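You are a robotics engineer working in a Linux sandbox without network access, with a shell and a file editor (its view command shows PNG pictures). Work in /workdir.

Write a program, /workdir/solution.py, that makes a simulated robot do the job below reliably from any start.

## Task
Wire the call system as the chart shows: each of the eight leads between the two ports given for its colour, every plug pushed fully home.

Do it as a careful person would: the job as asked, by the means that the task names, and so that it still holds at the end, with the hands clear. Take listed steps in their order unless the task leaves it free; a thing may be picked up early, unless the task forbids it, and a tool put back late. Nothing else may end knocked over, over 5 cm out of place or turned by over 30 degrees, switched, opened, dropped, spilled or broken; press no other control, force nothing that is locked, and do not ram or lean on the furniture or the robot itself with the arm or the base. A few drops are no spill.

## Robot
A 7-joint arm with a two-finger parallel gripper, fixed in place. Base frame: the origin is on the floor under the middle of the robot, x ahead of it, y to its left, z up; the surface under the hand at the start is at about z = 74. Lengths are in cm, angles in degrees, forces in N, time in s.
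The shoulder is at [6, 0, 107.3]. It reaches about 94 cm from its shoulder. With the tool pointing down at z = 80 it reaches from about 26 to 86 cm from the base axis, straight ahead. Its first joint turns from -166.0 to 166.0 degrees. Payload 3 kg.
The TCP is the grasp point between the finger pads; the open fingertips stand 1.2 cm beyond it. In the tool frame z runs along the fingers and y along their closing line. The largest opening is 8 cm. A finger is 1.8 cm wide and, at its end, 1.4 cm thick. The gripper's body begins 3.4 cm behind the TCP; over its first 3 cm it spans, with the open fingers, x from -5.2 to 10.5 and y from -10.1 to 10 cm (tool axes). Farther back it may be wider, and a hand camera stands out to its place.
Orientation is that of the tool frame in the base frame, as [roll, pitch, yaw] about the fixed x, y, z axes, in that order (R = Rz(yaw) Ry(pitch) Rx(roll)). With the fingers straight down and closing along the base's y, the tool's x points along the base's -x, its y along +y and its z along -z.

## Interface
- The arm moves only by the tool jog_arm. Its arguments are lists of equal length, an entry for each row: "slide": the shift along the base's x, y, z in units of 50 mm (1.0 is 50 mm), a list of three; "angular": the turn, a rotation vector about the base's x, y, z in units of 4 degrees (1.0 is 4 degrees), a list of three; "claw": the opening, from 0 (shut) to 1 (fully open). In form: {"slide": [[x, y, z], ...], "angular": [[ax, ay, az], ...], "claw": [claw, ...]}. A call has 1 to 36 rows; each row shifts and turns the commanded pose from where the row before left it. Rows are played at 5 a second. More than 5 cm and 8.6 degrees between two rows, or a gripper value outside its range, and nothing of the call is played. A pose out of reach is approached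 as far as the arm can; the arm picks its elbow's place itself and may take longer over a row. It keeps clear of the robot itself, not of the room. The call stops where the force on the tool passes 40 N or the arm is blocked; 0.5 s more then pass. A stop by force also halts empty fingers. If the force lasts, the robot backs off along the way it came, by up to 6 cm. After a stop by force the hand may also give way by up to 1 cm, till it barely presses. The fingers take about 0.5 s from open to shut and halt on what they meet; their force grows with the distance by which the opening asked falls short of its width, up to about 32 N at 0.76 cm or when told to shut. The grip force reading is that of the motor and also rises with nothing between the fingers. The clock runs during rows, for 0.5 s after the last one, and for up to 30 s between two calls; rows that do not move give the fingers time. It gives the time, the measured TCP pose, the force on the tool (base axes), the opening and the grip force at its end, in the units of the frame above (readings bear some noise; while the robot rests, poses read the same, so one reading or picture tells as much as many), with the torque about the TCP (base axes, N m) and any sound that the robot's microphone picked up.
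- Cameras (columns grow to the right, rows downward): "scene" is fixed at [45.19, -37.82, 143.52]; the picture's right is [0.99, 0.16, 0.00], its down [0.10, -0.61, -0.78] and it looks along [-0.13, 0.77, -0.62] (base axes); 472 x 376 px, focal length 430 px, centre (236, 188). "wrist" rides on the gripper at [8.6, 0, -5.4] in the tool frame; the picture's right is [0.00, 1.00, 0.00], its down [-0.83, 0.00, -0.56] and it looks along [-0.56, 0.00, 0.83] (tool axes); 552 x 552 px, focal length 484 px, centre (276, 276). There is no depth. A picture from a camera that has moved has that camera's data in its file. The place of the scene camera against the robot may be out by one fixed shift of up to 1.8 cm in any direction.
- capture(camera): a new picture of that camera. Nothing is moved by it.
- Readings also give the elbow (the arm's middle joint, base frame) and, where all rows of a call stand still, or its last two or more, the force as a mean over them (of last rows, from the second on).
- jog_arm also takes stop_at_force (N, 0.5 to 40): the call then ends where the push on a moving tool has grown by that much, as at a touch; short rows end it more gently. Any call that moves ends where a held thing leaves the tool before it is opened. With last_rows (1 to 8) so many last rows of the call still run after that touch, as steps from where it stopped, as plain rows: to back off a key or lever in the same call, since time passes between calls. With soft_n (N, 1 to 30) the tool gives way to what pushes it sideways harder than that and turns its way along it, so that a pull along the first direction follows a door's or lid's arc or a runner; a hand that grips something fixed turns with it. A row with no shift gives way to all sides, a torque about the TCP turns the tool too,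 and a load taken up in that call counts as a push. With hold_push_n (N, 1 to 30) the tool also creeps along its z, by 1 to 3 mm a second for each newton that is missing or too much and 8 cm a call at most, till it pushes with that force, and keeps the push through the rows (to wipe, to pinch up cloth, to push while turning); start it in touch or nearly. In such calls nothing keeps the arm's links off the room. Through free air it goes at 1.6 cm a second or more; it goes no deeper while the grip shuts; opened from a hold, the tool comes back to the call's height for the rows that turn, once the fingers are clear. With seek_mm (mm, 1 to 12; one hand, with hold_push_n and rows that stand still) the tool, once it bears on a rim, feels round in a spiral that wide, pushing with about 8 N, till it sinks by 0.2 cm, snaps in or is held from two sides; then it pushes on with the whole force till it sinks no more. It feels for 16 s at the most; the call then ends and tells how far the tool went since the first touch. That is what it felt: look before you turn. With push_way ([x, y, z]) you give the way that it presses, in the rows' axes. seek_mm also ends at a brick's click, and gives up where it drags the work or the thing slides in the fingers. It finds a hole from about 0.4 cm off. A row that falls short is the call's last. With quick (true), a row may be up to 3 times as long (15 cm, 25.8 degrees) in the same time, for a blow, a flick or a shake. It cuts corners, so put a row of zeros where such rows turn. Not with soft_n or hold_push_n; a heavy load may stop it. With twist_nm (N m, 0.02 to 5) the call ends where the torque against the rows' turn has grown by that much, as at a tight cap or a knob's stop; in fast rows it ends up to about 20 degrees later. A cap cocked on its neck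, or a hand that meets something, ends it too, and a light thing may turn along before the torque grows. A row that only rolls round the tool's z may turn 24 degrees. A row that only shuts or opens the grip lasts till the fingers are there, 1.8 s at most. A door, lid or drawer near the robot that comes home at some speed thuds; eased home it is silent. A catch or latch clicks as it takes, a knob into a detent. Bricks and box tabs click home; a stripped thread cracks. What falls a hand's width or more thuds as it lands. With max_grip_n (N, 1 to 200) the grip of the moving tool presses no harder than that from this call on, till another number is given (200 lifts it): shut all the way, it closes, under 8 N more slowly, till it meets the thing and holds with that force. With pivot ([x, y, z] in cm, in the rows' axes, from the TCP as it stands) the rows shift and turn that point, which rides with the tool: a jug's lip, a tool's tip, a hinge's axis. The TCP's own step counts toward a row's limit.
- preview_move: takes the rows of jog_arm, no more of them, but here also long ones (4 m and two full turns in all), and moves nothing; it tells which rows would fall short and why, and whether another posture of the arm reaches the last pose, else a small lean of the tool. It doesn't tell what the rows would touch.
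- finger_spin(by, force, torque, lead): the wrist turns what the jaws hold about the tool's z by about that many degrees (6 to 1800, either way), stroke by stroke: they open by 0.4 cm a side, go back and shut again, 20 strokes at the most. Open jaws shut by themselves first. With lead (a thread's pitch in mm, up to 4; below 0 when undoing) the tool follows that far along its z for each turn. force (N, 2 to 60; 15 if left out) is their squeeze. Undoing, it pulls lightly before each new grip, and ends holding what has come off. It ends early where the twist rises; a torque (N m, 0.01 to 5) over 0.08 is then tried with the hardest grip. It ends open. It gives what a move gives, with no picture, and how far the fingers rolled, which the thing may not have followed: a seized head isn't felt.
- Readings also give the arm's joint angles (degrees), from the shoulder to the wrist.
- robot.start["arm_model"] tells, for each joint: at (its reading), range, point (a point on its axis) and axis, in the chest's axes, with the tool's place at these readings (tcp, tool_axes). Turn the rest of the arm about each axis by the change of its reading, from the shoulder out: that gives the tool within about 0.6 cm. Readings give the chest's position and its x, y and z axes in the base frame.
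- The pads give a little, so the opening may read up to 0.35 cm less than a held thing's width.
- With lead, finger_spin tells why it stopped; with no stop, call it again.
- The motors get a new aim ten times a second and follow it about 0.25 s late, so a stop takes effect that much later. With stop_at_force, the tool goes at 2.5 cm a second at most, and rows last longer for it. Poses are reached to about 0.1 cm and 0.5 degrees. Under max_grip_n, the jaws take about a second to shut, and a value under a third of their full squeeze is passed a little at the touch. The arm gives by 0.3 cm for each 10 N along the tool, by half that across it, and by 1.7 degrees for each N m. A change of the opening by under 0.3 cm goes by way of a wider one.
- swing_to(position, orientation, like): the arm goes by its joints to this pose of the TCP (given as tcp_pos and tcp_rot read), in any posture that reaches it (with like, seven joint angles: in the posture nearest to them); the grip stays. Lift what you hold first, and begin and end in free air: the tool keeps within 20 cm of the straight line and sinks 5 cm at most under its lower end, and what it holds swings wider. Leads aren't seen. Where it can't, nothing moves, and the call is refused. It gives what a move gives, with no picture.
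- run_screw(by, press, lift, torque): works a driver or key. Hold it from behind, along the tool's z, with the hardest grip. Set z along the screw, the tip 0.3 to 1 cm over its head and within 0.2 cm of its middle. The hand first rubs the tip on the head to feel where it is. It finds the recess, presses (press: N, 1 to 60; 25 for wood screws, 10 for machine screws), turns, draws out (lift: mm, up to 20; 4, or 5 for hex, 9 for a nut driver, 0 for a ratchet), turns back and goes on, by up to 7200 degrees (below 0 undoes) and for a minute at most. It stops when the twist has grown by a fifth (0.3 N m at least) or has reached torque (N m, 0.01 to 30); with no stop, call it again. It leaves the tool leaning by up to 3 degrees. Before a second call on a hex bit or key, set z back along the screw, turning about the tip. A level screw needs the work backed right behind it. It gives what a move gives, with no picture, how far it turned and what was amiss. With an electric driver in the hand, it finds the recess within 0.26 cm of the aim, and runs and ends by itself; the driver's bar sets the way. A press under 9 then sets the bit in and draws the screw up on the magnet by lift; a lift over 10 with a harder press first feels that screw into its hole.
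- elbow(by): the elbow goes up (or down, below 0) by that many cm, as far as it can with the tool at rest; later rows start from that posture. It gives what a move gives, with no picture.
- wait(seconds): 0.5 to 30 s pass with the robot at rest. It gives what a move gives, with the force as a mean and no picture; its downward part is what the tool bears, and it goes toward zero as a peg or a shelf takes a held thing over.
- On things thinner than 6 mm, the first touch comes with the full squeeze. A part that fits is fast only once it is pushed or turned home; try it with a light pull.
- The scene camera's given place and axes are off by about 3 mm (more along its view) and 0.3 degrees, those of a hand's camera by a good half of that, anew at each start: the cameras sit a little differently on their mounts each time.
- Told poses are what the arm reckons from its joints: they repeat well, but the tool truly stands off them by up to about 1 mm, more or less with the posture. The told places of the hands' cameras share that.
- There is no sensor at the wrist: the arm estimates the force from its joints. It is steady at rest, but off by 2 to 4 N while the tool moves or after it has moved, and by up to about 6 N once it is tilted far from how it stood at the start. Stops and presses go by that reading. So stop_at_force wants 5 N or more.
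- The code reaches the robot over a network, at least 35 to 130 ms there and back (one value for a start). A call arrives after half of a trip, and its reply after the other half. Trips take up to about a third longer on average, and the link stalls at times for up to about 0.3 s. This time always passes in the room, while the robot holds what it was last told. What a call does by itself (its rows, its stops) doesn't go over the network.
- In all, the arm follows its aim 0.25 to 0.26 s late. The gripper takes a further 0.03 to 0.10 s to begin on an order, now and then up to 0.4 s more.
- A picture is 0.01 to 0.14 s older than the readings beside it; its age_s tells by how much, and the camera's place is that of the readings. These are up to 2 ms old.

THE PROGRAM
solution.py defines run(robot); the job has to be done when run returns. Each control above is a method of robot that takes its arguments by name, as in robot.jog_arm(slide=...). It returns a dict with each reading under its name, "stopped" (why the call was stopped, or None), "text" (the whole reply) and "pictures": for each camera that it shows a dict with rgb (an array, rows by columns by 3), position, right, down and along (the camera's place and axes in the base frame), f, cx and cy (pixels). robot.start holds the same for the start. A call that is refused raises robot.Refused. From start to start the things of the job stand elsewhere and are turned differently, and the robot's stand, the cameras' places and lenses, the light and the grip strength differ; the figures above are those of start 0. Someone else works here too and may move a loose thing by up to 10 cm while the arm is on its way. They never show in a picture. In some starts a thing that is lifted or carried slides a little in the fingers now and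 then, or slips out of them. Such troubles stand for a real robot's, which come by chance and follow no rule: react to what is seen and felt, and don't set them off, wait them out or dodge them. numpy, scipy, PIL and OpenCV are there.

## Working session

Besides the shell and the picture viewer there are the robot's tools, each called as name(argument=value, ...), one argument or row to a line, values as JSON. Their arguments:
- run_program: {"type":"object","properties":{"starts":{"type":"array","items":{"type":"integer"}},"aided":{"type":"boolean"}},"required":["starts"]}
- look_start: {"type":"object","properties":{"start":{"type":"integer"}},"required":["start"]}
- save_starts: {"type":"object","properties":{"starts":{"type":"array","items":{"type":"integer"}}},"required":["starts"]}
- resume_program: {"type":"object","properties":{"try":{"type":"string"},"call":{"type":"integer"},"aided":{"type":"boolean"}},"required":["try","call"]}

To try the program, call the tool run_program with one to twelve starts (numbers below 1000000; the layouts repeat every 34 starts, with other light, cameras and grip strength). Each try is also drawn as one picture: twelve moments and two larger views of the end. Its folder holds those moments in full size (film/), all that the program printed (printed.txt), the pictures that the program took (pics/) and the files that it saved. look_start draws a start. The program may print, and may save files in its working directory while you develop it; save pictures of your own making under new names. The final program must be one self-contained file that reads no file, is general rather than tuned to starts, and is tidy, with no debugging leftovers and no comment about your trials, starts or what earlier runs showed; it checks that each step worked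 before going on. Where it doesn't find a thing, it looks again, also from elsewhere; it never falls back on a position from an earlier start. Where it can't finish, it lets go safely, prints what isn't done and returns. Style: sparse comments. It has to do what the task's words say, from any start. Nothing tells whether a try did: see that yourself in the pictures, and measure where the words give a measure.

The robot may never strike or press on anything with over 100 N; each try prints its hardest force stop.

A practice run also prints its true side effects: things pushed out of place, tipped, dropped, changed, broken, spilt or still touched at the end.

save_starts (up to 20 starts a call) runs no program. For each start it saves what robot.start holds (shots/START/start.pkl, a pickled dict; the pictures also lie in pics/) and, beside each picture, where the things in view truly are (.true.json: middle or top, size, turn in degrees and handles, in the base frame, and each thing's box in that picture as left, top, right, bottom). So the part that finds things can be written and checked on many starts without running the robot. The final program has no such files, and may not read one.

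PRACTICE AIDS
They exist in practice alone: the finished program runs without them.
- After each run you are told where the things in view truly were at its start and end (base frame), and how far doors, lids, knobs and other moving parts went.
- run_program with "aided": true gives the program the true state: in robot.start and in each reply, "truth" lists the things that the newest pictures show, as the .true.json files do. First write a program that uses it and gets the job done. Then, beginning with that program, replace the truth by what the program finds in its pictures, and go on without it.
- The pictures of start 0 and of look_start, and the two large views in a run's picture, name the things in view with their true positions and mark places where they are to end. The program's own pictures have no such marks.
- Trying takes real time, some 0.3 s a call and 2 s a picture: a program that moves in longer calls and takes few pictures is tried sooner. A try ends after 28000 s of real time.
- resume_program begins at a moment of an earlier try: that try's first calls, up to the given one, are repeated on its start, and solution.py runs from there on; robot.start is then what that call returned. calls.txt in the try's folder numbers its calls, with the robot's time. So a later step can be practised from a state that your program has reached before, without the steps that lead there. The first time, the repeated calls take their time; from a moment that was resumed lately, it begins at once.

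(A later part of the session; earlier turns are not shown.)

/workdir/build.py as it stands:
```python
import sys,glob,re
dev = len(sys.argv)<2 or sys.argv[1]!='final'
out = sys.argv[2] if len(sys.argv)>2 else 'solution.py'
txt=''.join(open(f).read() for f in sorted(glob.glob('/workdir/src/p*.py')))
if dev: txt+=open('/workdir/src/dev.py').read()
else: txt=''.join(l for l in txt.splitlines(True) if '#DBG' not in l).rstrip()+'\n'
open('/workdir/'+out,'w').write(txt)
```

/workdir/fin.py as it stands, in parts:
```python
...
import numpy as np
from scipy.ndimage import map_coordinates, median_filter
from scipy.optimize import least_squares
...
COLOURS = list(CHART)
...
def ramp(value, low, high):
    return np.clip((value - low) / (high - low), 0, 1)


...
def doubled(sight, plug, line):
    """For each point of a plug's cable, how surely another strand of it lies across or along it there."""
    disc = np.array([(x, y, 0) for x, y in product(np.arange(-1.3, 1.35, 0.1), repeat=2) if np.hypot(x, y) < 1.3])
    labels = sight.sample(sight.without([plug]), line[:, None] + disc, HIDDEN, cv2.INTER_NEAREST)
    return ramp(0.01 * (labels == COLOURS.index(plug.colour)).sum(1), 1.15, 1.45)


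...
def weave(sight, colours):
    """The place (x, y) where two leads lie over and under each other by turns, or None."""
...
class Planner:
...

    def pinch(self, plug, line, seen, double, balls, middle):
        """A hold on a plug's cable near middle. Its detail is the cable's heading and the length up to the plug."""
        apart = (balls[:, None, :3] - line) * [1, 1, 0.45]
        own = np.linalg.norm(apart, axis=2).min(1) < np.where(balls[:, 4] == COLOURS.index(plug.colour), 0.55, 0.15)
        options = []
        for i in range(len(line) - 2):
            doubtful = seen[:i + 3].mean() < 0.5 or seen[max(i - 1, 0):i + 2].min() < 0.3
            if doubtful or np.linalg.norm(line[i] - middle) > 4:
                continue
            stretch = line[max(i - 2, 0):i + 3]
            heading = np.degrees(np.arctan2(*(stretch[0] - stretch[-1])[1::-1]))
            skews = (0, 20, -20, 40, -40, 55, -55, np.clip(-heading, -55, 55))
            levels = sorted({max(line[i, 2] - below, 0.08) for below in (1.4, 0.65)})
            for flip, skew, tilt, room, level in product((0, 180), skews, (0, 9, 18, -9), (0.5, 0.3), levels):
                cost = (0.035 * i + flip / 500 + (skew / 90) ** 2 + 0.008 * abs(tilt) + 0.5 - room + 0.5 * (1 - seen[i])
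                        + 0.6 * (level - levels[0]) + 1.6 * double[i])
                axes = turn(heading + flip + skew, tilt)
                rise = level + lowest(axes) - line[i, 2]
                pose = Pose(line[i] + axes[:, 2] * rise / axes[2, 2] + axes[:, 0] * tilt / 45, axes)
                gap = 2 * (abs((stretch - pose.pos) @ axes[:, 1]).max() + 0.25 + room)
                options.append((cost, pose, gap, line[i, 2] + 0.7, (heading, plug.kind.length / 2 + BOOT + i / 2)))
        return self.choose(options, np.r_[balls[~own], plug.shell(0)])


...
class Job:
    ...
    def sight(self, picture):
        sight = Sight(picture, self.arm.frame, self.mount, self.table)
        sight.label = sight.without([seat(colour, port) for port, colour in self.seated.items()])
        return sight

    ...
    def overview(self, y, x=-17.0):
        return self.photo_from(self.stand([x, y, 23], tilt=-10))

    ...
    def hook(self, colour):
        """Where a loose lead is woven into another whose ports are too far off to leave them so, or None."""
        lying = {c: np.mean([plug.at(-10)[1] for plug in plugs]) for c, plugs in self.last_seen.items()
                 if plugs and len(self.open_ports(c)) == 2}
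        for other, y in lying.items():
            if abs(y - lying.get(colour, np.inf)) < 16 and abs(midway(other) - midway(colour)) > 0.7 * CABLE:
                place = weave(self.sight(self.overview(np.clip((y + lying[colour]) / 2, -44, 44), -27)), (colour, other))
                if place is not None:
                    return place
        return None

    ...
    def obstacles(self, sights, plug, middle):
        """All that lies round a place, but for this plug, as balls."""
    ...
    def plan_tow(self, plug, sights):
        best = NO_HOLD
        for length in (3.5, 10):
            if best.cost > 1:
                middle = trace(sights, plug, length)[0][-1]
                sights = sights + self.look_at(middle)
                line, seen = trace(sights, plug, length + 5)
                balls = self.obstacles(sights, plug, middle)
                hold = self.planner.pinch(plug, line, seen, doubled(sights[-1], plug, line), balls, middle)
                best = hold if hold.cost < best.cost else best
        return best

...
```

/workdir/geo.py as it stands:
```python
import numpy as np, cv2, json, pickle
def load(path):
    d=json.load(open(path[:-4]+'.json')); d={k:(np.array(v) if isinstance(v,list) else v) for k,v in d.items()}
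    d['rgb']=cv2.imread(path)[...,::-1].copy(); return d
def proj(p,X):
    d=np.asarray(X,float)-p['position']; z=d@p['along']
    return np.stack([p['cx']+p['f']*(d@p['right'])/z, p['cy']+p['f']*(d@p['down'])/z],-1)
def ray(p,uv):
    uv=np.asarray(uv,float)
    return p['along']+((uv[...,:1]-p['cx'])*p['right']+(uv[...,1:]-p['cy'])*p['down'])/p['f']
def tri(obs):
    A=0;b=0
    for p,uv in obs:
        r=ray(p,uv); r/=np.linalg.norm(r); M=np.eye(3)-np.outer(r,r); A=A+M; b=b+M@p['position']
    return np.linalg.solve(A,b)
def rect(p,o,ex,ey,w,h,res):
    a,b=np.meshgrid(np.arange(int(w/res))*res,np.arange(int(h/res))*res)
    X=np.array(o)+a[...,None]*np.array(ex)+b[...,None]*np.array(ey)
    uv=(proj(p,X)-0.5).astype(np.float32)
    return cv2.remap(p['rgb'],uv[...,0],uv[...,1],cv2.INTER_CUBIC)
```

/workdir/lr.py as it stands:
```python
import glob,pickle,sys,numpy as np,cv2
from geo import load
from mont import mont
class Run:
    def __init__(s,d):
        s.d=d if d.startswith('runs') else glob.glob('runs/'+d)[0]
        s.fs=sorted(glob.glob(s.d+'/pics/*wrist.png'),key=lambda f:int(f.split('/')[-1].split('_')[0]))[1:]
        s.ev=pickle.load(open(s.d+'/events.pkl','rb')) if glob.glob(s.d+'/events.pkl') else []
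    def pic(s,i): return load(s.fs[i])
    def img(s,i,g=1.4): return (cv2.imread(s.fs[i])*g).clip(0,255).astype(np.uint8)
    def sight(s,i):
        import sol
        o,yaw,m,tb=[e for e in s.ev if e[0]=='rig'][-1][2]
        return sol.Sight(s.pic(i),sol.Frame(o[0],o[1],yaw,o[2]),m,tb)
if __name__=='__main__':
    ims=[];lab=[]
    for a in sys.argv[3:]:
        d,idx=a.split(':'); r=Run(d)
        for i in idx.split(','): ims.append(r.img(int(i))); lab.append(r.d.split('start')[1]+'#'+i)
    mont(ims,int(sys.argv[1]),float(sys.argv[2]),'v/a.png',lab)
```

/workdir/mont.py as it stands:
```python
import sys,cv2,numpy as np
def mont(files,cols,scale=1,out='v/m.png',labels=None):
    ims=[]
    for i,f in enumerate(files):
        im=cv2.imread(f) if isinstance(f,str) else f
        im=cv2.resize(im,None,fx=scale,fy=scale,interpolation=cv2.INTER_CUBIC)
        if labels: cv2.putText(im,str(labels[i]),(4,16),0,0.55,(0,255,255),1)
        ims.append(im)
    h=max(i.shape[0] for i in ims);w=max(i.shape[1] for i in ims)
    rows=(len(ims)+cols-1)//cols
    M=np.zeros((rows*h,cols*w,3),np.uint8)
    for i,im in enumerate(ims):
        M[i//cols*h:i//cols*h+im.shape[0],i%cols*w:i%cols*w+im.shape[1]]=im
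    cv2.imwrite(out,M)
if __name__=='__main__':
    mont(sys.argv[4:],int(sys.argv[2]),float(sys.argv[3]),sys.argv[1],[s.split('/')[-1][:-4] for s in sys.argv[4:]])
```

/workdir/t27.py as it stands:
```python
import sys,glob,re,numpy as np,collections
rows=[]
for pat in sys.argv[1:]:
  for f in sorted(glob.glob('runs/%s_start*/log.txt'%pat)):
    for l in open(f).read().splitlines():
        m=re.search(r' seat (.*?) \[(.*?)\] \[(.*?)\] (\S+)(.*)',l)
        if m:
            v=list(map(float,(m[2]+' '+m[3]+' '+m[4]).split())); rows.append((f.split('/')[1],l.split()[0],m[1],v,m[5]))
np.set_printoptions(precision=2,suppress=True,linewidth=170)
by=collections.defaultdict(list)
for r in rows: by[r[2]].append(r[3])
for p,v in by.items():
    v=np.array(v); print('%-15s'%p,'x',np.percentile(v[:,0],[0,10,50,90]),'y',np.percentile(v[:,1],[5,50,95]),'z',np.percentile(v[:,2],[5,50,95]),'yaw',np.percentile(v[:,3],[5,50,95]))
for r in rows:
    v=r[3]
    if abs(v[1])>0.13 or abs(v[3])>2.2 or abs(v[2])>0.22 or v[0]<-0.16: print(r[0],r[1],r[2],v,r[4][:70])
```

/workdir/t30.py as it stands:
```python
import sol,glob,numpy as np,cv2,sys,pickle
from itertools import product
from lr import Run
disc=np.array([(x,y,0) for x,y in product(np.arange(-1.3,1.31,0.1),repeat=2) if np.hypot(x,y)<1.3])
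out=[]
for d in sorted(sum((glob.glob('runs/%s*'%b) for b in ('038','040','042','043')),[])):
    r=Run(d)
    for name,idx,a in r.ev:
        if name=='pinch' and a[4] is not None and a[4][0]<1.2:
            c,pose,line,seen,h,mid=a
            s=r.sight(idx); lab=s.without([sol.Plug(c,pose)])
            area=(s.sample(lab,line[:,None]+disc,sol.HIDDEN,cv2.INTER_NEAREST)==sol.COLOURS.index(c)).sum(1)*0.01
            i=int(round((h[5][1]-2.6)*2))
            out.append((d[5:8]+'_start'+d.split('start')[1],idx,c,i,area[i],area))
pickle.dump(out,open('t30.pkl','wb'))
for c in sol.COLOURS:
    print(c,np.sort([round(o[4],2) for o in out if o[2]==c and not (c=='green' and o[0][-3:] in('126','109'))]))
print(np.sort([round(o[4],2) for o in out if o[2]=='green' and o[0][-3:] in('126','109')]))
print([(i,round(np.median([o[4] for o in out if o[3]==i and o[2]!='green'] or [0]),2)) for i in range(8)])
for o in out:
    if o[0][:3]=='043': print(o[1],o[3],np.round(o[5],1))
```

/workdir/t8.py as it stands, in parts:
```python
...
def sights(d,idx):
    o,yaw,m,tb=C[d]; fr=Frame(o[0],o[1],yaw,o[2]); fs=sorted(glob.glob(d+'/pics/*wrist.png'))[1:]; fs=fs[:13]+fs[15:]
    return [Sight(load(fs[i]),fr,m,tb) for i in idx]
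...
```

```bash
cd /workdir && cp -r src src_v9 && python3 sl.py '047_start160'; python3 sl.py '047_start169'; python3 sl.py 047_start167; python3 t27.py 047 | tail -20; grep -c UNHOOK runs/047*/log.txt
```

```text
== runs/047_start160/log.txt ['1814', '#294']
   12 #3  order (yellow orange red blue pink green white purple)
  ok: yellow yellow orange orange red red
   376 #47 blue 3 #50(-14.7 -13.0 0.6 y10 p2 r4) g4.71 #53(-14.3 -14.6 0.6 y13 p1 r4) g5.74 #56p0.46@-23 -14 b8.1 !F(-23 -14 2) TAKE0.34 spot -15 -7 !F(-23 -7 2)
  ok: blue blue pink pink
   617 #81 green 1 #84(-23.6 0.2 0.6 y30 p-2 r-2) g2.59 #87(-25.7 1.8 0.6 y59 p-0 r-10) g4.46 #90p1.74@-32 -4 b9.1 #93p1.66@-31 -7 b10.6 #96p1.68@-31 -7 b10.1 #99p1.67@-31 -7 b10.1 SWING
  ok: white white purple purple
   871 #120 green 1 #123(-23.6 0.2 0.6 y30 p-2 r-3) g2.62 #126(-25.6 1.8 0.6 y59 p-0 r-12) g4.52 #129p1.76@-31 -4 b9.1 #132p1.67@-31 -7 b10.6 #135p1.52@-27 -1 b3.1 #138p1.65@-31 -7 b10.1 SWING
   919 #139 green 1 #142(-23.6 0.2 0.6 y30 p-2 r-3) g2.62 #145(-25.7 1.8 0.6 y59 p-0 r-11) g4.63 #148p1.73@-32 -4 b9.6 #151p1.67@-31 -7 b10.6 #154p1.42@-27 -1 b3.1 #157p1.60@-31 -7 b10.1 TAKE0.42 spot -22 7 SWING
   996 #159 green 1 #162(-22.7 4.8 0.6 y-23 p3 r-3) g16.89 #165(-22.9 3.2 0.7 y-44 p-3 r1) g12.67 #168p0.15@-26 6 b3.6 TAKE0.38 LIFTED [-23.63 14.31 14.07] spot -12 3
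   1104 #170 green 1 #173(-11.7 3.3 0.6 y12 p1 r3) g20.18 #176(-11.2 1.7 0.7 y-16 p-4 r-1) g9.31 #179p0.07@-15 3 b3.6 TAKE0.38 LIFTED [-23.59 14.18 13.83] spot -13 13 SWING
   1211 #181 green 1 #184(-12.0 11.9 0.6 y-16 p0 r-2) g17.78 #187(-12.8 13.8 0.8 y14 p14 r1) g3.53 #190p1.31@-17 13 b5.1 #193p0.86@-26 12 b14.6 #196p0.13@-16 13 b3.6 PULL OUT computer VIDEO g0.11 TAKE1.94 !POP(-4 10 4) spot -22 20
   1302 #203 green 1 #206(-15.7 14.4 0.6 y12 p-2 r7) g8.32 #209(-17.4 16.0 0.8 y46 p9 r-7) g3.75 #212p2.09@-24 11 b9.6 #215p0.84@-28 8 b13.6 #218p1.05@-25 10 b10.1 #221p0.82@-28 8 b13.1 !LIM40(-28 8 1) TAKE0.34 spot -10 0
   1378 #223 green 1 #226(-15.2 10.7 0.8 y41 p-0 r-1) g1.66 #229(-16.0 12.0 0.7 y69 p3 r-8) g42.93 #232p0.07@-18 8 b3.6 TAKE0.53 LIFTED [-23.49 10.29 13.92] spot -19 -2
   1482 #234 green 1 #237(-17.9 -0.9 0.6 y9 p1 r5) g2.46 #240(-17.4 -2.7 0.6 y1 p1 r2) g12.11 #243p0.50@-21 -1 b3.6 #246p0.55@-22 -3 b4.6 !F(-21 -1 2) TAKE-1
   1533 #248 green 1 #251(-17.9 -0.9 0.6 y9 p1 r5) g3.27 #254(-17.4 -2.6 0.6 y2 p1 r3) g11.27 #257p0.53@-26 -1 b8.6 #260p0.54@-26 -4 b9.1 TAKE0.34 LIFTED [-23.55 14.43 13.79] spot -8 13
  ok: green green purple
== runs/047_start169/log.txt ['1764', '#369']
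   13 #3  order (yellow orange red blue green purple white pink)
  ok: yellow yellow orange
   190 #29 orange 1 #32(-13.6 -22.2 0.5 y23 p2 r1) g1.65 #35p0.97@-17 -24 b4.1
  ok: red red blue blue green green purple purple white white
   701 #87 pink 1 #90(-8.1 27.7 0.6 y26 p0 r19) g3.01 #93(-9.5 28.8 0.8 y44 p3 r-1) g9.81 #96p3.17@-16 22 b10.1 #99p1.96@-18 18 b14.6 #102p5.15@-16 22 b9.6 #105p1.21@-18 19 b14.1
   752 #106 orange 1 #109(-10.2 -18.5 0.6 y6 p0 r-7) g1.10 #112p0.09@-13 -19 b2.6 TAKE0.60 spot -12 -14 !F(-14 -15 2) !LIM40(-14 -17 1)
  ok: orange
   843 #119 pink 1 #122(-8.2 27.7 0.7 y26 p-0 r20) g3.56 #125(-9.5 28.8 0.7 y44 p2 r0) g12.30 #128p3.49@-16 22 b9.6 #131p2.12@-18 18 b14.6 #134p4.36@-16 21 b10.1 #137p1.73@-18 18 b14.1
   889 #138 pink 1 #141(-8.2 27.7 0.7 y26 p0 r17) g3.16 #144(-9.5 28.8 0.7 y44 p2 r2) g10.34 #147p3.84@-16 22 b10.1 #150p1.94@-18 18 b14.6 #153p4.86@-15 23 b8.1 #156p1.88@-18 18 b14.1 PULL OUT sender VIDEO g0.00 TAKE1.93 !POP(-4 35 4) spot -21 35
   983 #163 pink 1 #166(-9.3 28.8 0.6 y48 p2 r-0) g13.23 #169(-8.7 27.5 0.7 y39 p2 r9) g11.86 #172p2.04@-14 23 b7.6 #175p3.25@-15 23 b8.6 #178p2.09@-14 23 b7.1 #181p3.19@-17 19 b12.1
   1031 #182 pink 1 #185(-9.3 28.7 0.6 y48 p2 r-0) g12.47 #188(-8.7 27.5 0.6 y39 p2 r6) g9.99 #191p2.21@-14 23 b7.1 #194p3.22@-17 19 b12.6 #197p2.25@-14 23 b7.1 #200p3.11@-17 19 b12.1
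  ok: purple
   1132 #206 pink 1 #209(-9.3 28.8 0.6 y47 p-0 r-9) g12.51 #212(-8.6 27.6 0.6 y38 p2 r4) g14.90 #215p2.18@-11 27 b3.1 #218p3.02@-15 22 b9.1 #221p2.95@-15 23 b8.1 #224p3.09@-18 18 b14.1 PULL OUT sender VIDEO g0.00 TAKE1.90 !POP(-4 36 4) spot -21 26
   1228 #231 pink 1 #234(-9.3 28.7 0.6 y50 p1 r14) g13.22 #237(-8.6 27.5 0.6 y44 p2 r5) g9.22 #240p3.30@-15 22 b8.6 #243p2.04@-18 18 b14.1 #246p3.25@-11 25 b3.1 #249p2.10@-18 18 b13.6
   1274 #250 pink 1 #253(-9.3 28.7 0.6 y49 p1 r1) g12.16 #256(-8.6 27.5 0.6 y44 p2 r5) g12.33 #259p3.19@-12 25 b4.6 #262p1.98@-18 18 b14.1 #265p3.42@-11 25 b3.6 #268p2.30@-17 19 b12.1
  ok: purple
   1385 #276 pink 3 #279(-12.9 24.5 0.8 y46 p-0 r-10) g0.74 TAKE0.35
   1418 #281 pink 1 #284(-9.4 28.9 0.7 y49 p1 r-1) g3.08 #287(-8.3 27.3 0.7 y35 p2 r8) g14.48 #290p1.94@-15 21 b9.6 #293p1.29@-19 19 b13.6 #296p2.30@-16 22 b9.1 #299p1.21@-19 19 b13.1 !F(-19 19 2) TAKE-1
   1490 #303 pink 3 #306(-9.4 28.9 0.6 y50 p1 r-1) g3.17 not seen close not seen close #315p1.75@-15 21 b9.6 #318p1.06@-18 20 b12.1 TAKE0.38 spot -16 28
  ok: pink
   1606 #327 pink 1 #330(-6.6 33.4 1.0 y76 p-20 r-1) gnone #333p0.99@-9 25 b9.1
   1623 #334 pink 1 #337(-6.6 33.4 1.0 y76 p-19 r0) gnone #340p1.00@-9 25 b8.6 #343p0.91@-9 25 b9.1 TAKE0.30 spot -12 44
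   1684 #345 pink 1 #348(-10.3 43.0 0.6 y40 p-1 r-0) g0.00 TAKE1.07 insT SEATED sender SOUND 16 !reach SWING !reach
== runs/047_start167/log.txt ['1151', '#158']
   12 #3  order (yellow orange red blue pink purple green white)
  ok: yellow yellow orange orange red red blue
   376 #50 blue 1 #53(-2.8 -20.1 0.6 y-20 p1 r-1) gnone #56p0.25@-7 -19 b4.6 TAKE0.38 spot -9 -15
   419 #58 blue 1 #61(-2.6 -20.7 0.6 y-26 p2 r1) gnone #64p0.23@-8 -18 b5.6 TAKE0.35 spot -19 -18 !F(-17 -16 2) !LIM40(-15 -17 1)
   464 #66 blue 1 #69(-5.7 -25.1 0.4 y-44 p1 r3) g2.53 #72p0.32@-10 -21 b6.6 PULL OUT computer NET g0.00 TAKE1.50 !POP(-5 -3 4) LIFTED [-23.76 -7.39 13.83] spot -18 -3
  ok: blue blue pink pink purple purple green green
   953 #119 white 1 #122(-17.3 33.6 0.5 y-28 p-3 r-2) g0.14 TAKE1.50 !F(-18 34 13) LOW WAY insT SEATED computer USB 15
   1012 #124 white 1 #127(-6.8 36.4 0.5 y50 p-8 r1) g1.08 #130p0.55@-10 32 b5.1 TAKE0.35 spot -13 31
   1058 #132 white 1 #135(-15.8 32.4 0.6 y72 p-5 r5) g0.36 TAKE1.50 insT SEATED sound USB 16 !reach SWING !reach
047_start157 874 sender SOUND [-0.28, 0.01, -0.14, -1.67, 11.33, 0.8]  
047_start157 876 sender VIDEO [0.05, -0.08, 0.23, 0.82, -2.91, 0.9]  
047_start157 945 sender SOUND [-0.38, 0.01, 0.08, -0.08, 16.46, 0.73]  
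047_start157 955 sender SOUND [-0.29, 0.0, -0.08, -1.68, 10.82, 0.8]  
047_start157 1026 sender SOUND [-0.41, 0.03, 0.07, -0.52, 16.9, 0.72]  
047_start157 1036 sender SOUND [-0.2, 0.04, -0.16, -1.93, 10.18, 0.8]  
047_start159 886 sender SOUND [-0.29, -0.01, -0.05, 0.74, 12.9, 0.81]  
047_start167 1120 sender SOUND [-0.39, -0.14, 0.09, 2.28, 13.93, 0.8]  
047_start167 1146 power OUT 1 [-0.1, 0.21, -0.01, -3.83, 1.93, 0.84]  
047_start167 1149 power OUT 1 [-0.08, 0.19, -0.08, -3.84, 2.12, 0.83]  
047_start168 824 sender SOUND [0.05, -0.07, 0.26, 1.08, -4.46, 0.86]  
047_start168 832 computer VIDEO [0.17, 1.26, -1.12, -3.5, 55.17, 0.69]  
047_start168 834 computer VIDEO [0.26, 0.85, 0.41, 23.06, -41.98, 0.53]  
047_start168 961 sender SOUND [0.04, -0.05, 0.27, 1.11, -4.38, 0.87]  
047_start168 973 computer VIDEO [3.84, -0.08, 0.29, 2.25, -7.19, 0.0]  
047_start168 1042 sender SOUND [0.07, -0.07, 0.25, 1.05, -6.17, 0.86]  
047_start168 1050 sound USB [-0.04, 0.14, -0.18, -2.85, -0.06, 0.88]  
047_start169 1735 sender SOUND [-0.28, 0.01, -0.04, 0.99, 15.42, 0.77]  
047_start169 1753 computer NET [0.04, -0.17, -0.01, 2.79, 2.78, 0.85]  
047_start169 1757 hub NET 1 [0.01, -0.13, 0.01, 2.68, 0.48, 0.88]  
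runs/047_start139/log.txt:1
runs/047_start141/log.txt:1
runs/047_start143/log.txt:1
runs/047_start144/log.txt:0
runs/047_start146/log.txt:0
runs/047_start157/log.txt:0
runs/047_start158/log.txt:0
runs/047_start159/log.txt:0
runs/047_start160/log.txt:1
runs/047_start167/log.txt:0
runs/047_start168/log.txt:0
runs/047_start169/log.txt:0
```

```bash
cd /workdir && python3 lr.py 5 0.64 047_start160:81,168,169,179,180,232,257 047_start169:87,90,99,105,163,276,279,327
```

```text
(no output)
```

View /workdir/v/a.png

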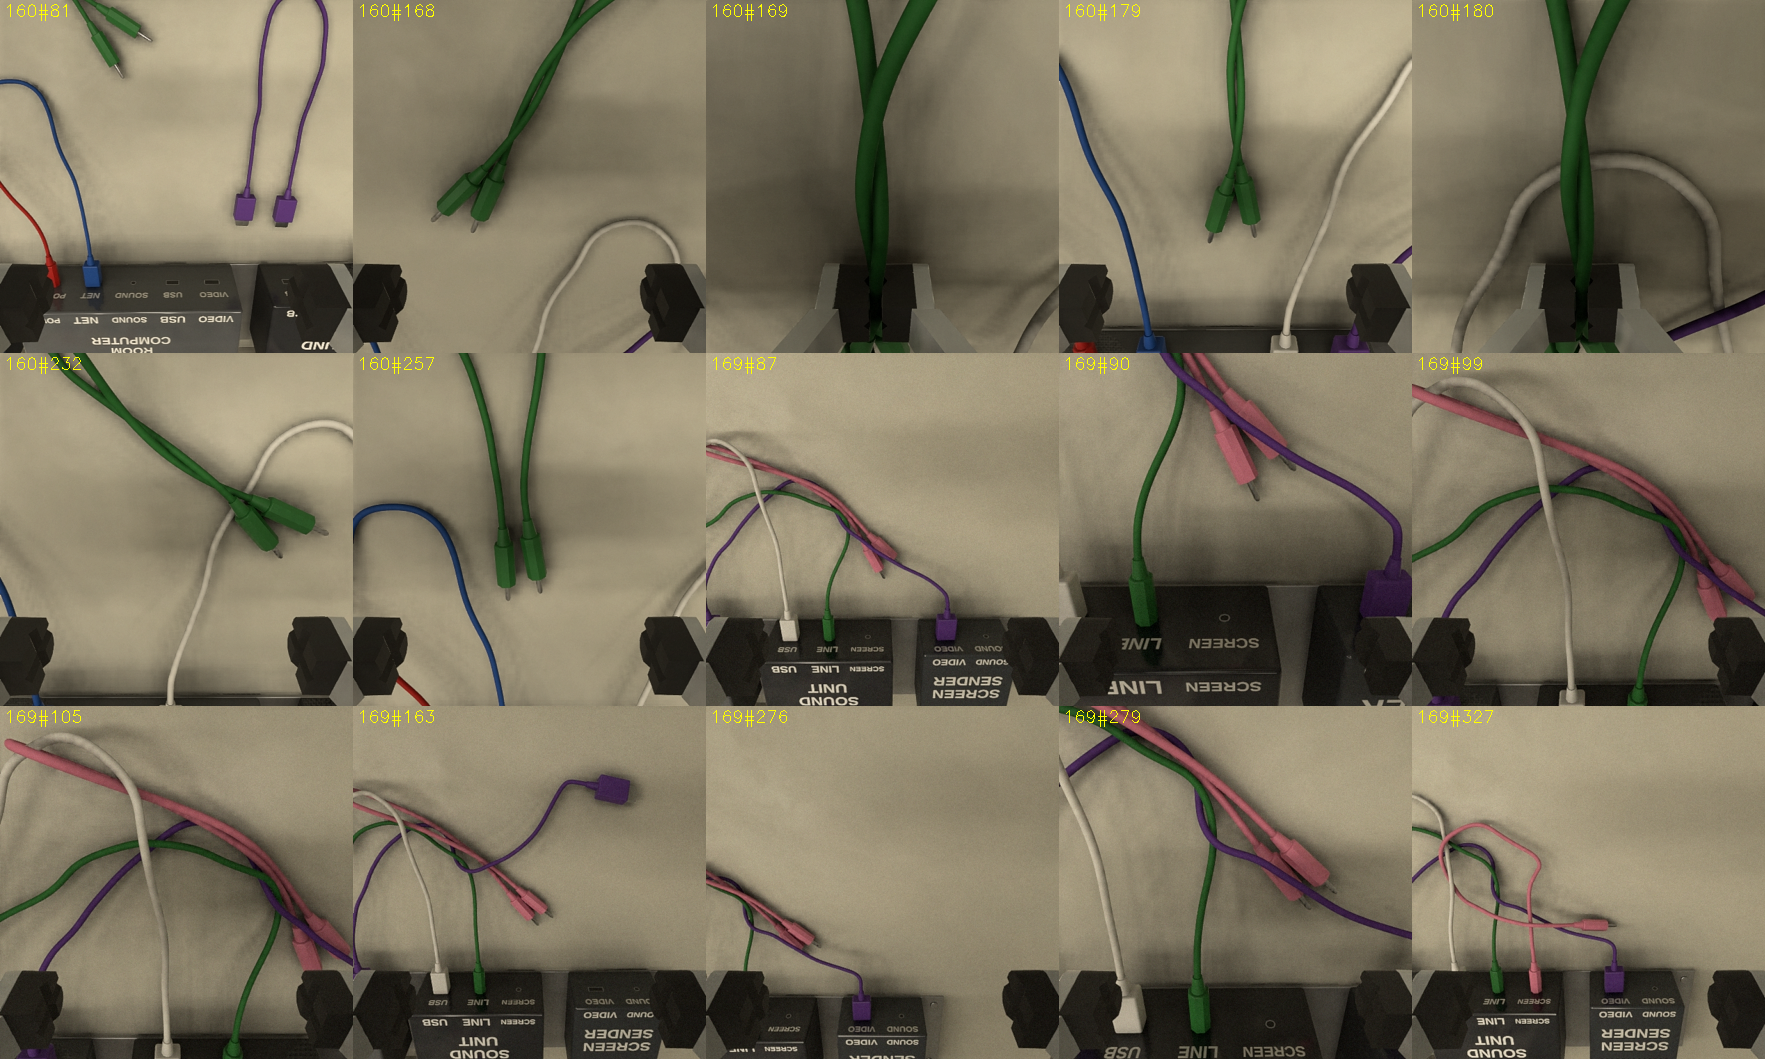

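```bash
cd /workdir && python3 sl.py 047_start168; python3 sl.py 047_start157; grep -n "seat computer VIDEO" runs/047_start168/log.txt; grep "seat sender SOUND" runs/047_start157/log.txt
```

```text
== runs/047_start168/log.txt ['1066', '#179']
   12 #3  order (yellow orange red blue purple green white pink)
  ok: yellow yellow orange orange red red blue blue purple purple green green white white pink
   778 #93 pink 1 #96(-2.4 25.1 0.6 y30 p1 r7) gnone #99p0.57@-11 22 b9.6 TAKE0.35 spot -12 26 !POPF(-17 27 2) PRESS computer VIDEO g0.11 TAKE0.00
   877 #124 pink 1 #127(-2.6 21.2 0.6 y-15 p-2 r-5) gnone #130p0.39@-9 23 b7.1 TAKE0.35 spot -8 27
   921 #132 pink 1 #135(-7.7 26.5 0.6 y-17 p0 r-1) g0.00 TAKE1.07 insT SEATED sound SCREEN 16 UNSEATED computer VIDEO
  ok: purple
== runs/047_start157/log.txt ['1060', '#171']
   13 #3  order (yellow orange red blue green white pink purple)
  ok: yellow yellow
   150 #24 orange 1 #27(-13.8 -25.4 0.5 y28 p0 r-4) g4.46 #30(-15.9 -21.4 0.6 y28 p-0 r-3) g0.12 !F(-16 -22 2) TAKE1.07 insT SEATED hub POWER 3
  ok: orange red
   285 #43 red 1 #46(-3.9 -8.8 0.5 y15 p-1 r-1) g8.47 #49p0.21@-7 -10 b3.1 TAKE0.34 spot -21 -15 SWING
  ok: red blue blue green green white white pink pink purple
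   808 #101 purple 1 #104(-9.0 17.1 0.5 y8 p-0 r4) g0.59 TAKE1.92 insT SEATED sender VIDEO 16 !reach SWING !reach !reach SWING !reach PRESS sender SOUND !reach !reach SWING !reach g0.00 TAKE1.09 pressed [-2.43 40.05 4.64] (-13.90 -6.20 1.80) None !reach SWING !reach !reach SWING !reach PRESS sender SOUND !reach !reach SWING !reach g0.00 TAKE1.09 pre
123:832 #107 seat computer VIDEO [0.17 1.26 -1.12] [-3.50 55.17] 0.69 
124:834 #109 seat computer VIDEO [0.26 0.85 0.41] [23.06 -41.98] 0.53 
156:971 #144 seat computer VIDEO [3.87 -0.01 0.18] [0.39 -3.78] 0.00 
157:973 #146 seat computer VIDEO [3.84 -0.08 0.29] [2.25 -7.19] 0.00 
181:1051 #169 seat computer VIDEO [0.05 -0.04 -0.02] [-0.02 1.01] 0.89 
865 #107 seat sender SOUND [-0.45 -0.01 0.09] [0.25 16.22] 0.72 
874 #109 seat sender SOUND [-0.28 0.01 -0.14] [-1.67 11.33] 0.80 
945 #130 seat sender SOUND [-0.38 0.01 0.08] [-0.08 16.46] 0.73 
955 #132 seat sender SOUND [-0.29 0.00 -0.08] [-1.68 10.82] 0.80 
1026 #153 seat sender SOUND [-0.41 0.03 0.07] [-0.52 16.90] 0.72 
1036 #155 seat sender SOUND [-0.20 0.04 -0.16] [-1.93 10.18] 0.80 
```

```bash
cd /workdir && python3 build.py dev sol.py && sed -i "s/for b in ('038','040','042','043')/for b in ('038','040','042','047')/" t30.py && python3 - <<'E'
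s=open('t30.py').read()
s=s[:s.index('for c in sol.COLOURS:')]+'''
for o in out:
    if o[0]=='047_start160' and o[2]=='green': print(o[1],o[3],np.round(o[5],2)[:14])
new=[(o[0],o[1],o[2],o[3],round(o[4],2),round(o[5][max(o[3]-1,0):o[3]+4].max(),2)) for o in out if o[4]<1.2 and o[5][max(o[3]-1,0):o[3]+4].max()>1.25]
print(len(out)); 
for n in new: print(*n)
'''
open('t31.py','w').write(s)
E
python3 t31.py
```

```text
168 2 [0.75 0.91 1.12 1.46 1.57 1.72 1.86 1.95 1.98 1.9  1.79 1.65 1.5  1.44]
179 2 [0.55 0.76 1.   1.34 1.56 1.76 1.78 1.93 1.92 1.83 1.78 1.68 1.52 1.4 ]
193 24 [1.56 1.56 1.49 1.4  1.41 1.38 1.45 1.64 1.79 1.93 2.   1.98 1.84 1.61]
196 2 [0.78 0.89 0.99 1.35 1.41 1.54 1.71 1.84 1.92 1.91 1.86 1.78 1.5  1.43]
215 22 [1.5  1.53 1.51 1.47 1.5  1.47 1.53 1.71 1.83 1.98 1.99 1.92 1.84 1.68]
218 15 [1.06 1.12 1.28 1.44 1.54 1.63 1.77 1.89 1.92 1.9  1.81 1.67 1.59 1.49]
221 21 [0.85 0.97 1.14 1.38 1.55 1.69 1.83 1.92 1.95 1.96 1.87 1.74 1.58 1.54]
232 2 [0.54 0.76 1.06 1.41 1.63 1.84 1.92 1.96 1.93 1.8  1.65 1.49 1.4  1.4 ]
243 2 [0.39 0.62 0.85 0.96 0.83 0.89 0.93 0.92 0.93 0.89 0.9  0.95 0.95 0.92]
246 4 [0.45 0.62 0.82 0.91 1.   1.01 0.88 0.89 0.9  0.9  0.87 0.89 0.91 0.94]
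257 12 [0.44 0.61 0.72 1.02 0.98 0.94 0.93 0.92 0.94 0.93 0.89 0.9  0.92 0.95]
260 13 [0.41 0.62 0.69 1.04 1.01 0.93 0.9  0.9  0.93 0.9  0.91 0.91 0.9  0.9 ]
207
038_start47 111 purple 3 1.02 1.35
038_start47 114 purple 4 1.15 1.58
040_start58 137 green 2 0.79 1.79
040_start67 481 white 0 0.56 1.43
040_start67 495 white 1 0.86 1.63
040_start75 106 green 17 0.92 1.34
042_start109 145 green 2 1.18 1.57
042_start109 193 green 2 1.06 1.36
042_start109 209 green 2 1.14 1.28
042_start109 269 green 2 1.14 1.59
042_start126 196 green 1 0.86 1.71
042_start126 211 green 2 1.16 1.74
042_start126 248 green 2 1.12 1.81
042_start126 278 green 2 1.18 1.74
042_start126 368 green 2 1.18 1.67
047_start160 168 green 2 1.12 1.72
047_start160 179 green 2 1.0 1.76
047_start160 196 green 2 0.99 1.54
047_start160 232 green 2 1.06 1.84
047_start169 340 pink 12 1.04 1.46
```

```bash
cd /workdir && python3 - <<'E'
import numpy as np
from scipy.ndimage import maximum_filter1d
a=np.zeros(12);a[6]=1;print(maximum_filter1d(a,5,origin=-1))
s=open('src/p0_base.py').read()
s=s.replace("from scipy.ndimage import map_coordinates, median_filter","from scipy.ndimage import map_coordinates, maximum_filter1d, median_filter")
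open('src/p0_base.py','w').write(s)
s=open('src/p2_see.py').read()
s=s.replace('''    return ramp(0.01 * (labels == COLOURS.index(plug.colour)).sum(1), 1.15, 1.45)
''','''    area = 0.01 * (labels == COLOURS.index(plug.colour)).sum(1)
    return ramp(maximum_filter1d(area, 5, origin=-1), 1.2, 1.5)
''').replace("how surely another strand of it lies across or along it there.","how surely another strand of it lies across or along it nearby.")
open('src/p2_see.py','w').write(s)
s=open('src/p3_arm.py').read()
s=s.replace("def pinch(self, plug, line, seen, double, balls, middle):","def pinch(self, plug, line, seen, penalty, balls, middle):").replace("+ 1.6 * double[i])","+ penalty[i])")
open('src/p3_arm.py','w').write(s)
s=open('src/p4_job.py').read()
s=s.replace('''                balls = self.obstacles(sights, plug, middle)
                hold = self.planner.pinch(plug, line, seen, doubled(sights[-1], plug, line), balls, middle)
''','''                # A hold on both strands will do to get a lead into the open, but doesn't part its plugs.
                penalty = (1.6 if self.tows[plug.colour] else 0.6) * doubled(sights[-1], plug, line)
                hold = self.planner.pinch(plug, line, seen, penalty, self.obstacles(sights, plug, middle), middle)
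''')
s=s.replace('''                place = weave(self.sight(self.overview(np.clip((y + lying[colour]) / 2, -44, 44), -27)), (colour, other))
                if place is not None:
''','''                sight = self.sight(self.overview(np.clip((y + lying[colour]) / 2, -44, 44), -27))
                if (place := weave(sight, (colour, other))) is not None:
''')
open('src/p4_job.py','w').write(s)
E
python3 build.py final fin.py && python3 unused.py fin.py; awk 'length>120{print FILENAME": "FNR}' fin.py; python3 build.py dev
```

```text
[0. 0. 0. 1. 1. 1. 1. 1. 0. 0. 0. 0.]
def run
```

run_program(
  starts=[194,228,262,203,237,271,177,211],
)

```text
start 194: the program ran to its end; ended at 1167 s after 585 calls; force stops 2, the hardest at 40 N; side effects: none; picture: runs/048_start194/film.png
truly, at the start (base frame, cm): white lead middle [42.0, 42.3, 74.3]; white plug middle [52.9, 48.0, 74.6], turned -69.0 degrees; white plug middle [53.6, 43.9, 74.6], turned -73.0 degrees; pink lead middle [39.0, 36.7, 74.3]; pink plug middle [50.5, 38.4, 74.6], turned -94.0 degrees; pink plug middle [51.5, 34.7, 74.6], turned -90.0 degrees; purple lead middle [39.6, 27.0, 74.3]; purple plug middle [51.5, 28.5, 74.6], turned -93.0 degrees; purple plug middle [51.3, 24.1, 74.6], turned -93.0 degrees; green lead middle [37.3, 12.3, 74.4]; green plug middle [47.7, 18.5, 74.6], turned -73.0 degrees; green plug middle [49.6, 14.4, 74.6], turned -72.0 degrees; red lead middle [37.0, 10.4, 74.4]; red plug middle [49.0, 9.0, 74.6], turned -111.0 degrees; red plug middle [47.6, 4.8, 74.6], turned -104.0 degrees; blue lead middle [32.6, -4.6, 74.3]
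truly, at the end (base frame, cm): white lead middle [47.0, 25.8, 75.8]; white plug middle [57.6, 29.2, 77.5], turned -92.0 degrees; white plug middle [57.6, 16.3, 77.5], turned -90.0 degrees; pink lead middle [47.7, 40.0, 75.8]; pink plug middle [57.9, 50.5, 77.5], turned -89.0 degrees; pink plug middle [57.9, 37.5, 77.5], turned -90.0 degrees; purple lead middle [47.9, 33.0, 76.1]; purple plug middle [57.6, 46.0, 77.5], turned -89.0 degrees; purple plug middle [57.6, 20.6, 77.5], turned -90.0 degrees; green lead middle [47.4, 23.1, 75.9]; green plug middle [57.9, 12.0, 77.5], turned 90.0 degrees; green plug middle [57.9, 33.3, 77.5], turned 90.0 degrees; red lead middle [47.6, -8.8, 75.8]; red plug middle [57.7, 3.4, 77.5], turned -88.0 degrees; red plug middle [57.7, -21.0, 77.5], turned -91.0 degrees; blue lead middle [46.2, 1.6, 75.8]
All eight leads are plugged in.

start 228: the program ran to its end; ended at 1117 s after 574 calls; force stops 2, the hardest at 40 N; side effects: none; picture: runs/048_start228/film.png
truly, at the start (base frame, cm): white lead middle [42.0, 42.3, 74.3]; white plug middle [52.9, 48.0, 74.6], turned -69.0 degrees; white plug middle [53.6, 43.9, 74.6], turned -73.0 degrees; pink lead middle [39.0, 36.8, 74.3]; pink plug middle [50.5, 38.5, 74.6], turned -94.0 degrees; pink plug middle [51.5, 34.7, 74.6], turned -90.0 degrees; purple lead middle [39.6, 27.0, 74.3]; purple plug middle [51.5, 28.5, 74.6], turned -93.0 degrees; purple plug middle [51.3, 24.1, 74.6], turned -93.0 degrees; green lead middle [37.3, 12.4, 74.4]; green plug middle [47.6, 18.5, 74.6], turned -73.0 degrees; green plug middle [49.6, 14.4, 74.6], turned -72.0 degrees; red lead middle [37.0, 10.4, 74.4]; red plug middle [49.0, 9.0, 74.6], turned -111.0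 degrees; red plug middle [47.6, 4.8, 74.6], turned -104.0 degrees; blue lead middle [32.6, -4.6, 74.3]
truly, at the end (base frame, cm): white lead middle [46.3, 23.3, 75.7]; white plug middle [57.6, 29.1, 77.5], turned -90.0 degrees; white plug middle [57.6, 16.3, 77.5], turned -90.0 degrees; pink lead middle [46.8, 41.1, 75.9]; pink plug middle [57.8, 50.5, 77.5], turned -89.0 degrees; pink plug middle [57.9, 37.5, 77.5], turned -89.0 degrees; purple lead middle [47.9, 33.1, 76.0]; purple plug middle [57.6, 46.0, 77.5], turned -90.0 degrees; purple plug middle [57.6, 20.6, 77.5], turned -90.0 degrees; green lead middle [47.1, 22.7, 75.6]; green plug middle [57.9, 33.3, 77.5], turned -90.0 degrees; green plug middle [57.9, 12.0, 77.5], turned -90.0 degrees; red lead middle [47.6, -8.8, 76.1]; red plug middle [57.6, 3.4, 77.5], turned -89.0 degrees; red plug middle [57.7, -21.0, 77.5], turned -90.0 degrees; blue lead middle [46.2, 1.5, 75.8]
All eight leads are plugged in.

start 262: the program ran to its end; ended at 1141 s after 569 calls; force stops 0; side effects: none; picture: runs/048_start262/film.png
truly, at the start (base frame, cm): white lead middle [42.0, 42.3, 74.3]; white plug middle [52.9, 48.0, 74.6], turned -69.0 degrees; white plug middle [53.6, 43.9, 74.6], turned -73.0 degrees; pink lead middle [39.0, 36.8, 74.3]; pink plug middle [50.5, 38.5, 74.6], turned -94.0 degrees; pink plug middle [51.5, 34.7, 74.6], turned -90.0 degrees; purple lead middle [39.6, 27.0, 74.3]; purple plug middle [51.5, 28.5, 74.6], turned -93.0 degrees; purple plug middle [51.3, 24.1, 74.6], turned -93.0 degrees; green lead middle [37.3, 12.4, 74.4]; green plug middle [47.6, 18.5, 74.6], turned -73.0 degrees; green plug middle [49.6, 14.4, 74.6], turned -72.0 degrees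; red lead middle [37.0, 10.4, 74.4]; red plug middle [49.0, 9.0, 74.6], turned -111.0 degrees; red plug middle [47.6, 4.8, 74.6], turned -104.0 degrees; blue lead middle [32.6, -4.6, 74.3]
truly, at the end (base frame, cm): white lead middle [46.3, 23.3, 75.7]; white plug middle [57.6, 29.1, 77.5], turned -90.0 degrees; white plug middle [57.6, 16.4, 77.5], turned -90.0 degrees; pink lead middle [46.3, 44.0, 75.7]; pink plug middle [57.9, 50.5, 77.5], turned -90.0 degrees; pink plug middle [57.9, 37.5, 77.5], turned -90.0 degrees; purple lead middle [47.9, 33.0, 76.1]; purple plug middle [57.6, 46.0, 77.6], turned -90.0 degrees; purple plug middle [57.6, 20.7, 77.5], turned -91.0 degrees; green lead middle [47.3, 22.5, 75.6]; green plug middle [57.9, 33.3, 77.5], turned -90.0 degrees; green plug middle [57.9, 12.0, 77.5], turned -90.0 degrees; red lead middle [47.7, -8.8, 75.8]; red plug middle [57.7, -21.0, 77.5], turned -90.0 degrees; blue lead middle [46.2, 1.5, 75.8]; blue plug middle [57.8, 7.7, 77.5], turned -90.0 degrees
All eight leads are plugged in.

start 203: the program ran to its end; ended at 2037 s after 1175 calls; force stops 0; side effects: none; picture: runs/048_start203/film.png
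truly, at the start (base frame, cm): white lead middle [3.2, 54.0, 74.3]; white plug middle [6.5, 65.7, 74.6], turned -24.0 degrees; white plug middle [10.1, 63.6, 74.6], turned -23.0 degrees; pink lead middle [13.1, 60.9, 74.4]; pink plug middle [19.6, 71.1, 74.6], turned -44.0 degrees; pink plug middle [22.9, 68.3, 74.6], turned -43.0 degrees; purple lead middle [19.1, 53.5, 74.3]; purple plug middle [28.6, 60.9, 74.6], turned -63.0 degrees; purple plug middle [30.6, 57.0, 74.6], turned -63.0 degrees; green lead middle [26.6, 46.4, 74.3]; green plug middle [35.2, 55.2, 74.6], turned -55.0 degrees; green plug middle [37.7, 51.6, 74.6], turned -55.0 degrees; red lead middle [35.0, 34.1, 74.3]; red plug middle [40.8, 44.6, 74.6], turned -39.0 degrees; red plug middle [44.2, 41.9, 74.6], turned -39.0 degrees; blue lead middle [47.2, 25.3, 74.3]
truly, at the end (base frame, cm): white lead middle [25.2, 57.0, 76.1]; white plug middle [30.8, 64.9, 77.5], turned -45.0 degrees; white plug middle [39.8, 55.9, 77.5], turned -47.0 degrees; pink lead middle [15.9, 66.7, 76.2]; pink plug middle [15.9, 80.2, 77.5], turned 136.0 degrees; pink plug middle [25.0, 71.0, 77.5], turned 135.0 degrees; purple lead middle [22.2, 60.9, 76.0]; purple plug middle [18.8, 76.8, 77.6], turned -43.0 degrees; purple plug middle [36.7, 58.8, 77.5], turned -46.0 degrees; green lead middle [27.3, 53.7, 75.6]; green plug middle [28.0, 68.0, 77.5], turned -45.0 degrees; green plug middle [43.0, 53.0, 77.5], turned -45.0 degrees; red lead middle [50.1, 31.2, 75.9]; red plug middle [49.0, 46.7, 77.5], turned -45.0 degrees; red plug middle [65.9, 29.4, 77.5], turned -49.0 degrees; blue lead middle [42.7, 37.1, 75.5]
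All eight leads are plugged in.

start 237: the program ran to its end; ended at 1414 s after 805 calls; force stops 0; side effects: none; picture: runs/048_start237/film.png
truly, at the start (base frame, cm): white lead middle [3.2, 54.0, 74.3]; white plug middle [6.5, 65.7, 74.6], turned -24.0 degrees; white plug middle [10.1, 63.6, 74.6], turned -23.0 degrees; pink lead middle [13.1, 60.9, 74.4]; pink plug middle [19.6, 71.1, 74.6], turned -44.0 degrees; pink plug middle [22.9, 68.3, 74.6], turned -43.0 degrees; purple lead middle [19.1, 53.5, 74.3]; purple plug middle [28.6, 60.9, 74.6], turned -63.0 degrees; purple plug middle [30.6, 57.0, 74.6], turned -63.0 degrees; green lead middle [26.6, 46.4, 74.3]; green plug middle [35.2, 55.2, 74.6], turned -55.0 degrees; green plug middle [37.7, 51.6, 74.6], turned -55.0 degrees; red lead middle [35.0, 34.1, 74.3]; red plug middle [40.8, 44.6, 74.6], turned -39.0 degrees; red plug middle [44.2, 41.9, 74.6], turned -39.0 degrees; blue lead middle [47.2, 25.3, 74.3]
truly, at the end (base frame, cm): white lead middle [25.2, 56.9, 76.2]; white plug middle [30.8, 64.9, 77.5], turned -45.0 degrees; white plug middle [39.8, 55.9, 77.5], turned -47.0 degrees; pink lead middle [16.0, 66.4, 76.2]; pink plug middle [15.8, 80.2, 77.5], turned 135.0 degrees; pink plug middle [25.0, 71.0, 77.5], turned 135.0 degrees; purple lead middle [21.6, 60.8, 76.1]; purple plug middle [18.8, 76.8, 77.5], turned -46.0 degrees; purple plug middle [36.8, 58.9, 77.5], turned -45.0 degrees; green lead middle [27.2, 53.8, 75.6]; green plug middle [28.0, 68.0, 77.5], turned -45.0 degrees; green plug middle [43.0, 53.0, 77.5], turned -46.0 degrees; red lead middle [52.8, 35.4, 77.3]; red plug middle [49.0, 46.7, 77.5], turned -43.0 degrees; red plug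 middle [66.1, 29.4, 77.5], turned -47.0 degrees; blue lead middle [41.1, 41.5, 75.8]
All eight leads are plugged in.

start 271: the program ran to its end; ended at 2519 s after 1377 calls; force stops 1, the hardest at 40 N; side effects: none; picture: runs/048_start271/film.png
truly, at the start (base frame, cm): white lead middle [3.2, 54.0, 74.3]; white plug middle [6.5, 65.7, 74.6], turned -24.0 degrees; white plug middle [10.1, 63.6, 74.6], turned -23.0 degrees; pink lead middle [13.1, 60.9, 74.4]; pink plug middle [19.6, 71.1, 74.6], turned -44.0 degrees; pink plug middle [22.9, 68.3, 74.6], turned -43.0 degrees; purple lead middle [19.1, 53.5, 74.3]; purple plug middle [28.6, 60.9, 74.6], turned -63.0 degrees; purple plug middle [30.6, 57.0, 74.6], turned -63.0 degrees; green lead middle [26.6, 46.4, 74.3]; green plug middle [35.2, 55.2, 74.6], turned -55.0 degrees; green plug middle [37.7, 51.6, 74.6], turned -55.0 degrees; red lead middle [35.0, 34.1, 74.3]; red plug middle [40.8, 44.6, 74.6], turned -39.0 degrees; red plug middle [44.2, 41.9, 74.6], turned -39.0 degrees; blue lead middle [47.2, 25.3, 74.3]
truly, at the end (base frame, cm): white lead middle [25.4, 57.9, 76.9]; white plug middle [30.6, 64.9, 77.5], turned -49.0 degrees; white plug middle [39.8, 55.8, 77.5], turned -45.0 degrees; pink lead middle [16.7, 67.1, 76.9]; pink plug middle [15.8, 80.1, 77.5], turned -44.0 degrees; pink plug middle [25.0, 71.0, 77.5], turned -45.0 degrees; purple lead middle [22.4, 60.9, 76.7]; purple plug middle [18.8, 76.7, 77.4], turned -43.0 degrees; purple plug middle [36.8, 58.9, 77.6], turned -45.0 degrees; green lead middle [27.7, 53.2, 76.0]; green plug middle [28.0, 68.0, 77.5], turned -45.0 degrees; green plug middle [43.1, 53.0, 77.5], turned -45.0 degrees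; red lead middle [49.6, 32.2, 76.3]; red plug middle [49.0, 46.7, 77.5], turned -45.0 degrees; red plug middle [66.2, 29.5, 77.5], turned -46.0 degrees; blue lead middle [44.3, 36.0, 75.9]
All eight leads are plugged in.

start 177: the program ran to its end; ended at 1238 s after 592 calls; force stops 0; side effects: none; picture: runs/048_start177/film.png
truly, at the start (base frame, cm): white lead middle [3.5, 46.9, 74.3]; white plug middle [6.7, 58.8, 74.6], turned -24.0 degrees; white plug middle [10.2, 56.4, 74.6], turned -25.0 degrees; pink lead middle [11.0, 52.1, 74.3]; pink plug middle [20.3, 59.8, 74.6], turned -59.0 degrees; pink plug middle [22.7, 56.1, 74.6], turned -59.0 degrees; purple lead middle [19.8, 43.5, 74.3]; purple plug middle [26.6, 53.4, 74.6], turned -45.0 degrees; purple plug middle [29.7, 50.2, 74.6], turned -45.0 degrees; green lead middle [31.0, 31.8, 74.4]; green plug middle [30.9, 43.8, 74.6], turned -13.0 degrees; green plug middle [34.2, 43.6, 74.6], turned -3.0 degrees; red lead middle [32.6, 30.1, 74.4]; red plug middle [40.2, 39.9, 74.6], turned -52.0 degrees; red plug middle [42.6, 36.0, 74.6], turned -42.0 degrees; blue lead middle [36.4, 21.5, 74.3]
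truly, at the end (base frame, cm): white lead middle [27.1, 45.4, 75.7]; white plug middle [30.8, 57.8, 77.4], turned -45.0 degrees; white plug middle [39.8, 48.8, 77.5], turned -45.0 degrees; pink lead middle [14.5, 59.1, 75.7]; pink plug middle [15.8, 73.1, 77.5], turned -45.0 degrees; pink plug middle [25.0, 63.9, 77.5], turned -45.0 degrees; purple lead middle [20.1, 55.1, 75.9]; purple plug middle [18.8, 69.8, 77.5], turned -45.0 degrees; purple plug middle [36.8, 51.8, 77.5], turned -45.0 degrees; green lead middle [27.9, 45.8, 75.8]; green plug middle [28.0, 60.9, 77.5], turned -45.0 degrees; green plug middle [43.1, 45.9, 77.5], turned -45.0 degrees; red lead middle [50.9, 23.6, 76.0]; red plug middle [49.0, 39.6, 77.5], turned -44.0 degrees; red plug middle [66.2, 22.4, 77.5], turned -45.0 degrees; blue lead middle [42.7, 29.8, 75.8]
All eight leads are plugged in.

start 211: the program ran to its end; ended at 1310 s after 706 calls; force stops 1, the hardest at 40 N; side effects: none; picture: runs/048_start211/film.png
truly, at the start (base frame, cm): white lead middle [3.5, 46.9, 74.3]; white plug middle [6.7, 58.8, 74.6], turned -24.0 degrees; white plug middle [10.2, 56.4, 74.6], turned -25.0 degrees; pink lead middle [11.0, 52.1, 74.3]; pink plug middle [20.3, 59.8, 74.6], turned -59.0 degrees; pink plug middle [22.7, 56.1, 74.6], turned -59.0 degrees; purple lead middle [19.8, 43.5, 74.3]; purple plug middle [26.6, 53.4, 74.6], turned -45.0 degrees; purple plug middle [29.7, 50.3, 74.6], turned -45.0 degrees; green lead middle [31.0, 31.8, 74.4]; green plug middle [30.9, 43.8, 74.6], turned -13.0 degrees; green plug middle [34.2, 43.6, 74.6], turned -3.0 degrees; red lead middle [32.6, 30.1, 74.4]; red plug middle [40.2, 39.9, 74.6], turned -52.0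 degrees; red plug middle [42.6, 36.0, 74.6], turned -42.0 degrees; blue lead middle [36.4, 21.5, 74.3]
truly, at the end (base frame, cm): white lead middle [27.0, 45.5, 75.7]; white plug middle [30.8, 57.8, 77.4], turned -45.0 degrees; pink lead middle [14.3, 59.2, 75.7]; pink plug middle [15.8, 73.1, 77.5], turned -45.0 degrees; pink plug middle [25.0, 63.9, 77.5], turned -45.0 degrees; purple lead middle [20.1, 55.2, 75.9]; purple plug middle [18.8, 69.8, 77.5], turned -45.0 degrees; purple plug middle [36.8, 51.8, 77.5], turned -45.0 degrees; green lead middle [28.3, 45.6, 76.1]; green plug middle [28.0, 60.9, 77.5], turned 136.0 degrees; red lead middle [50.9, 23.7, 76.0]; red plug middle [66.2, 22.4, 77.5], turned -45.0 degrees; blue lead middle [42.7, 29.8, 75.7]; blue plug middle [55.1, 33.8, 77.5], turned -45.0 degrees; orange lead middle [56.1, 16.6, 75.7]; orange plug middle [60.9, 27.7, 77.5], turned -47.0 degrees
All eight leads are plugged in.
```

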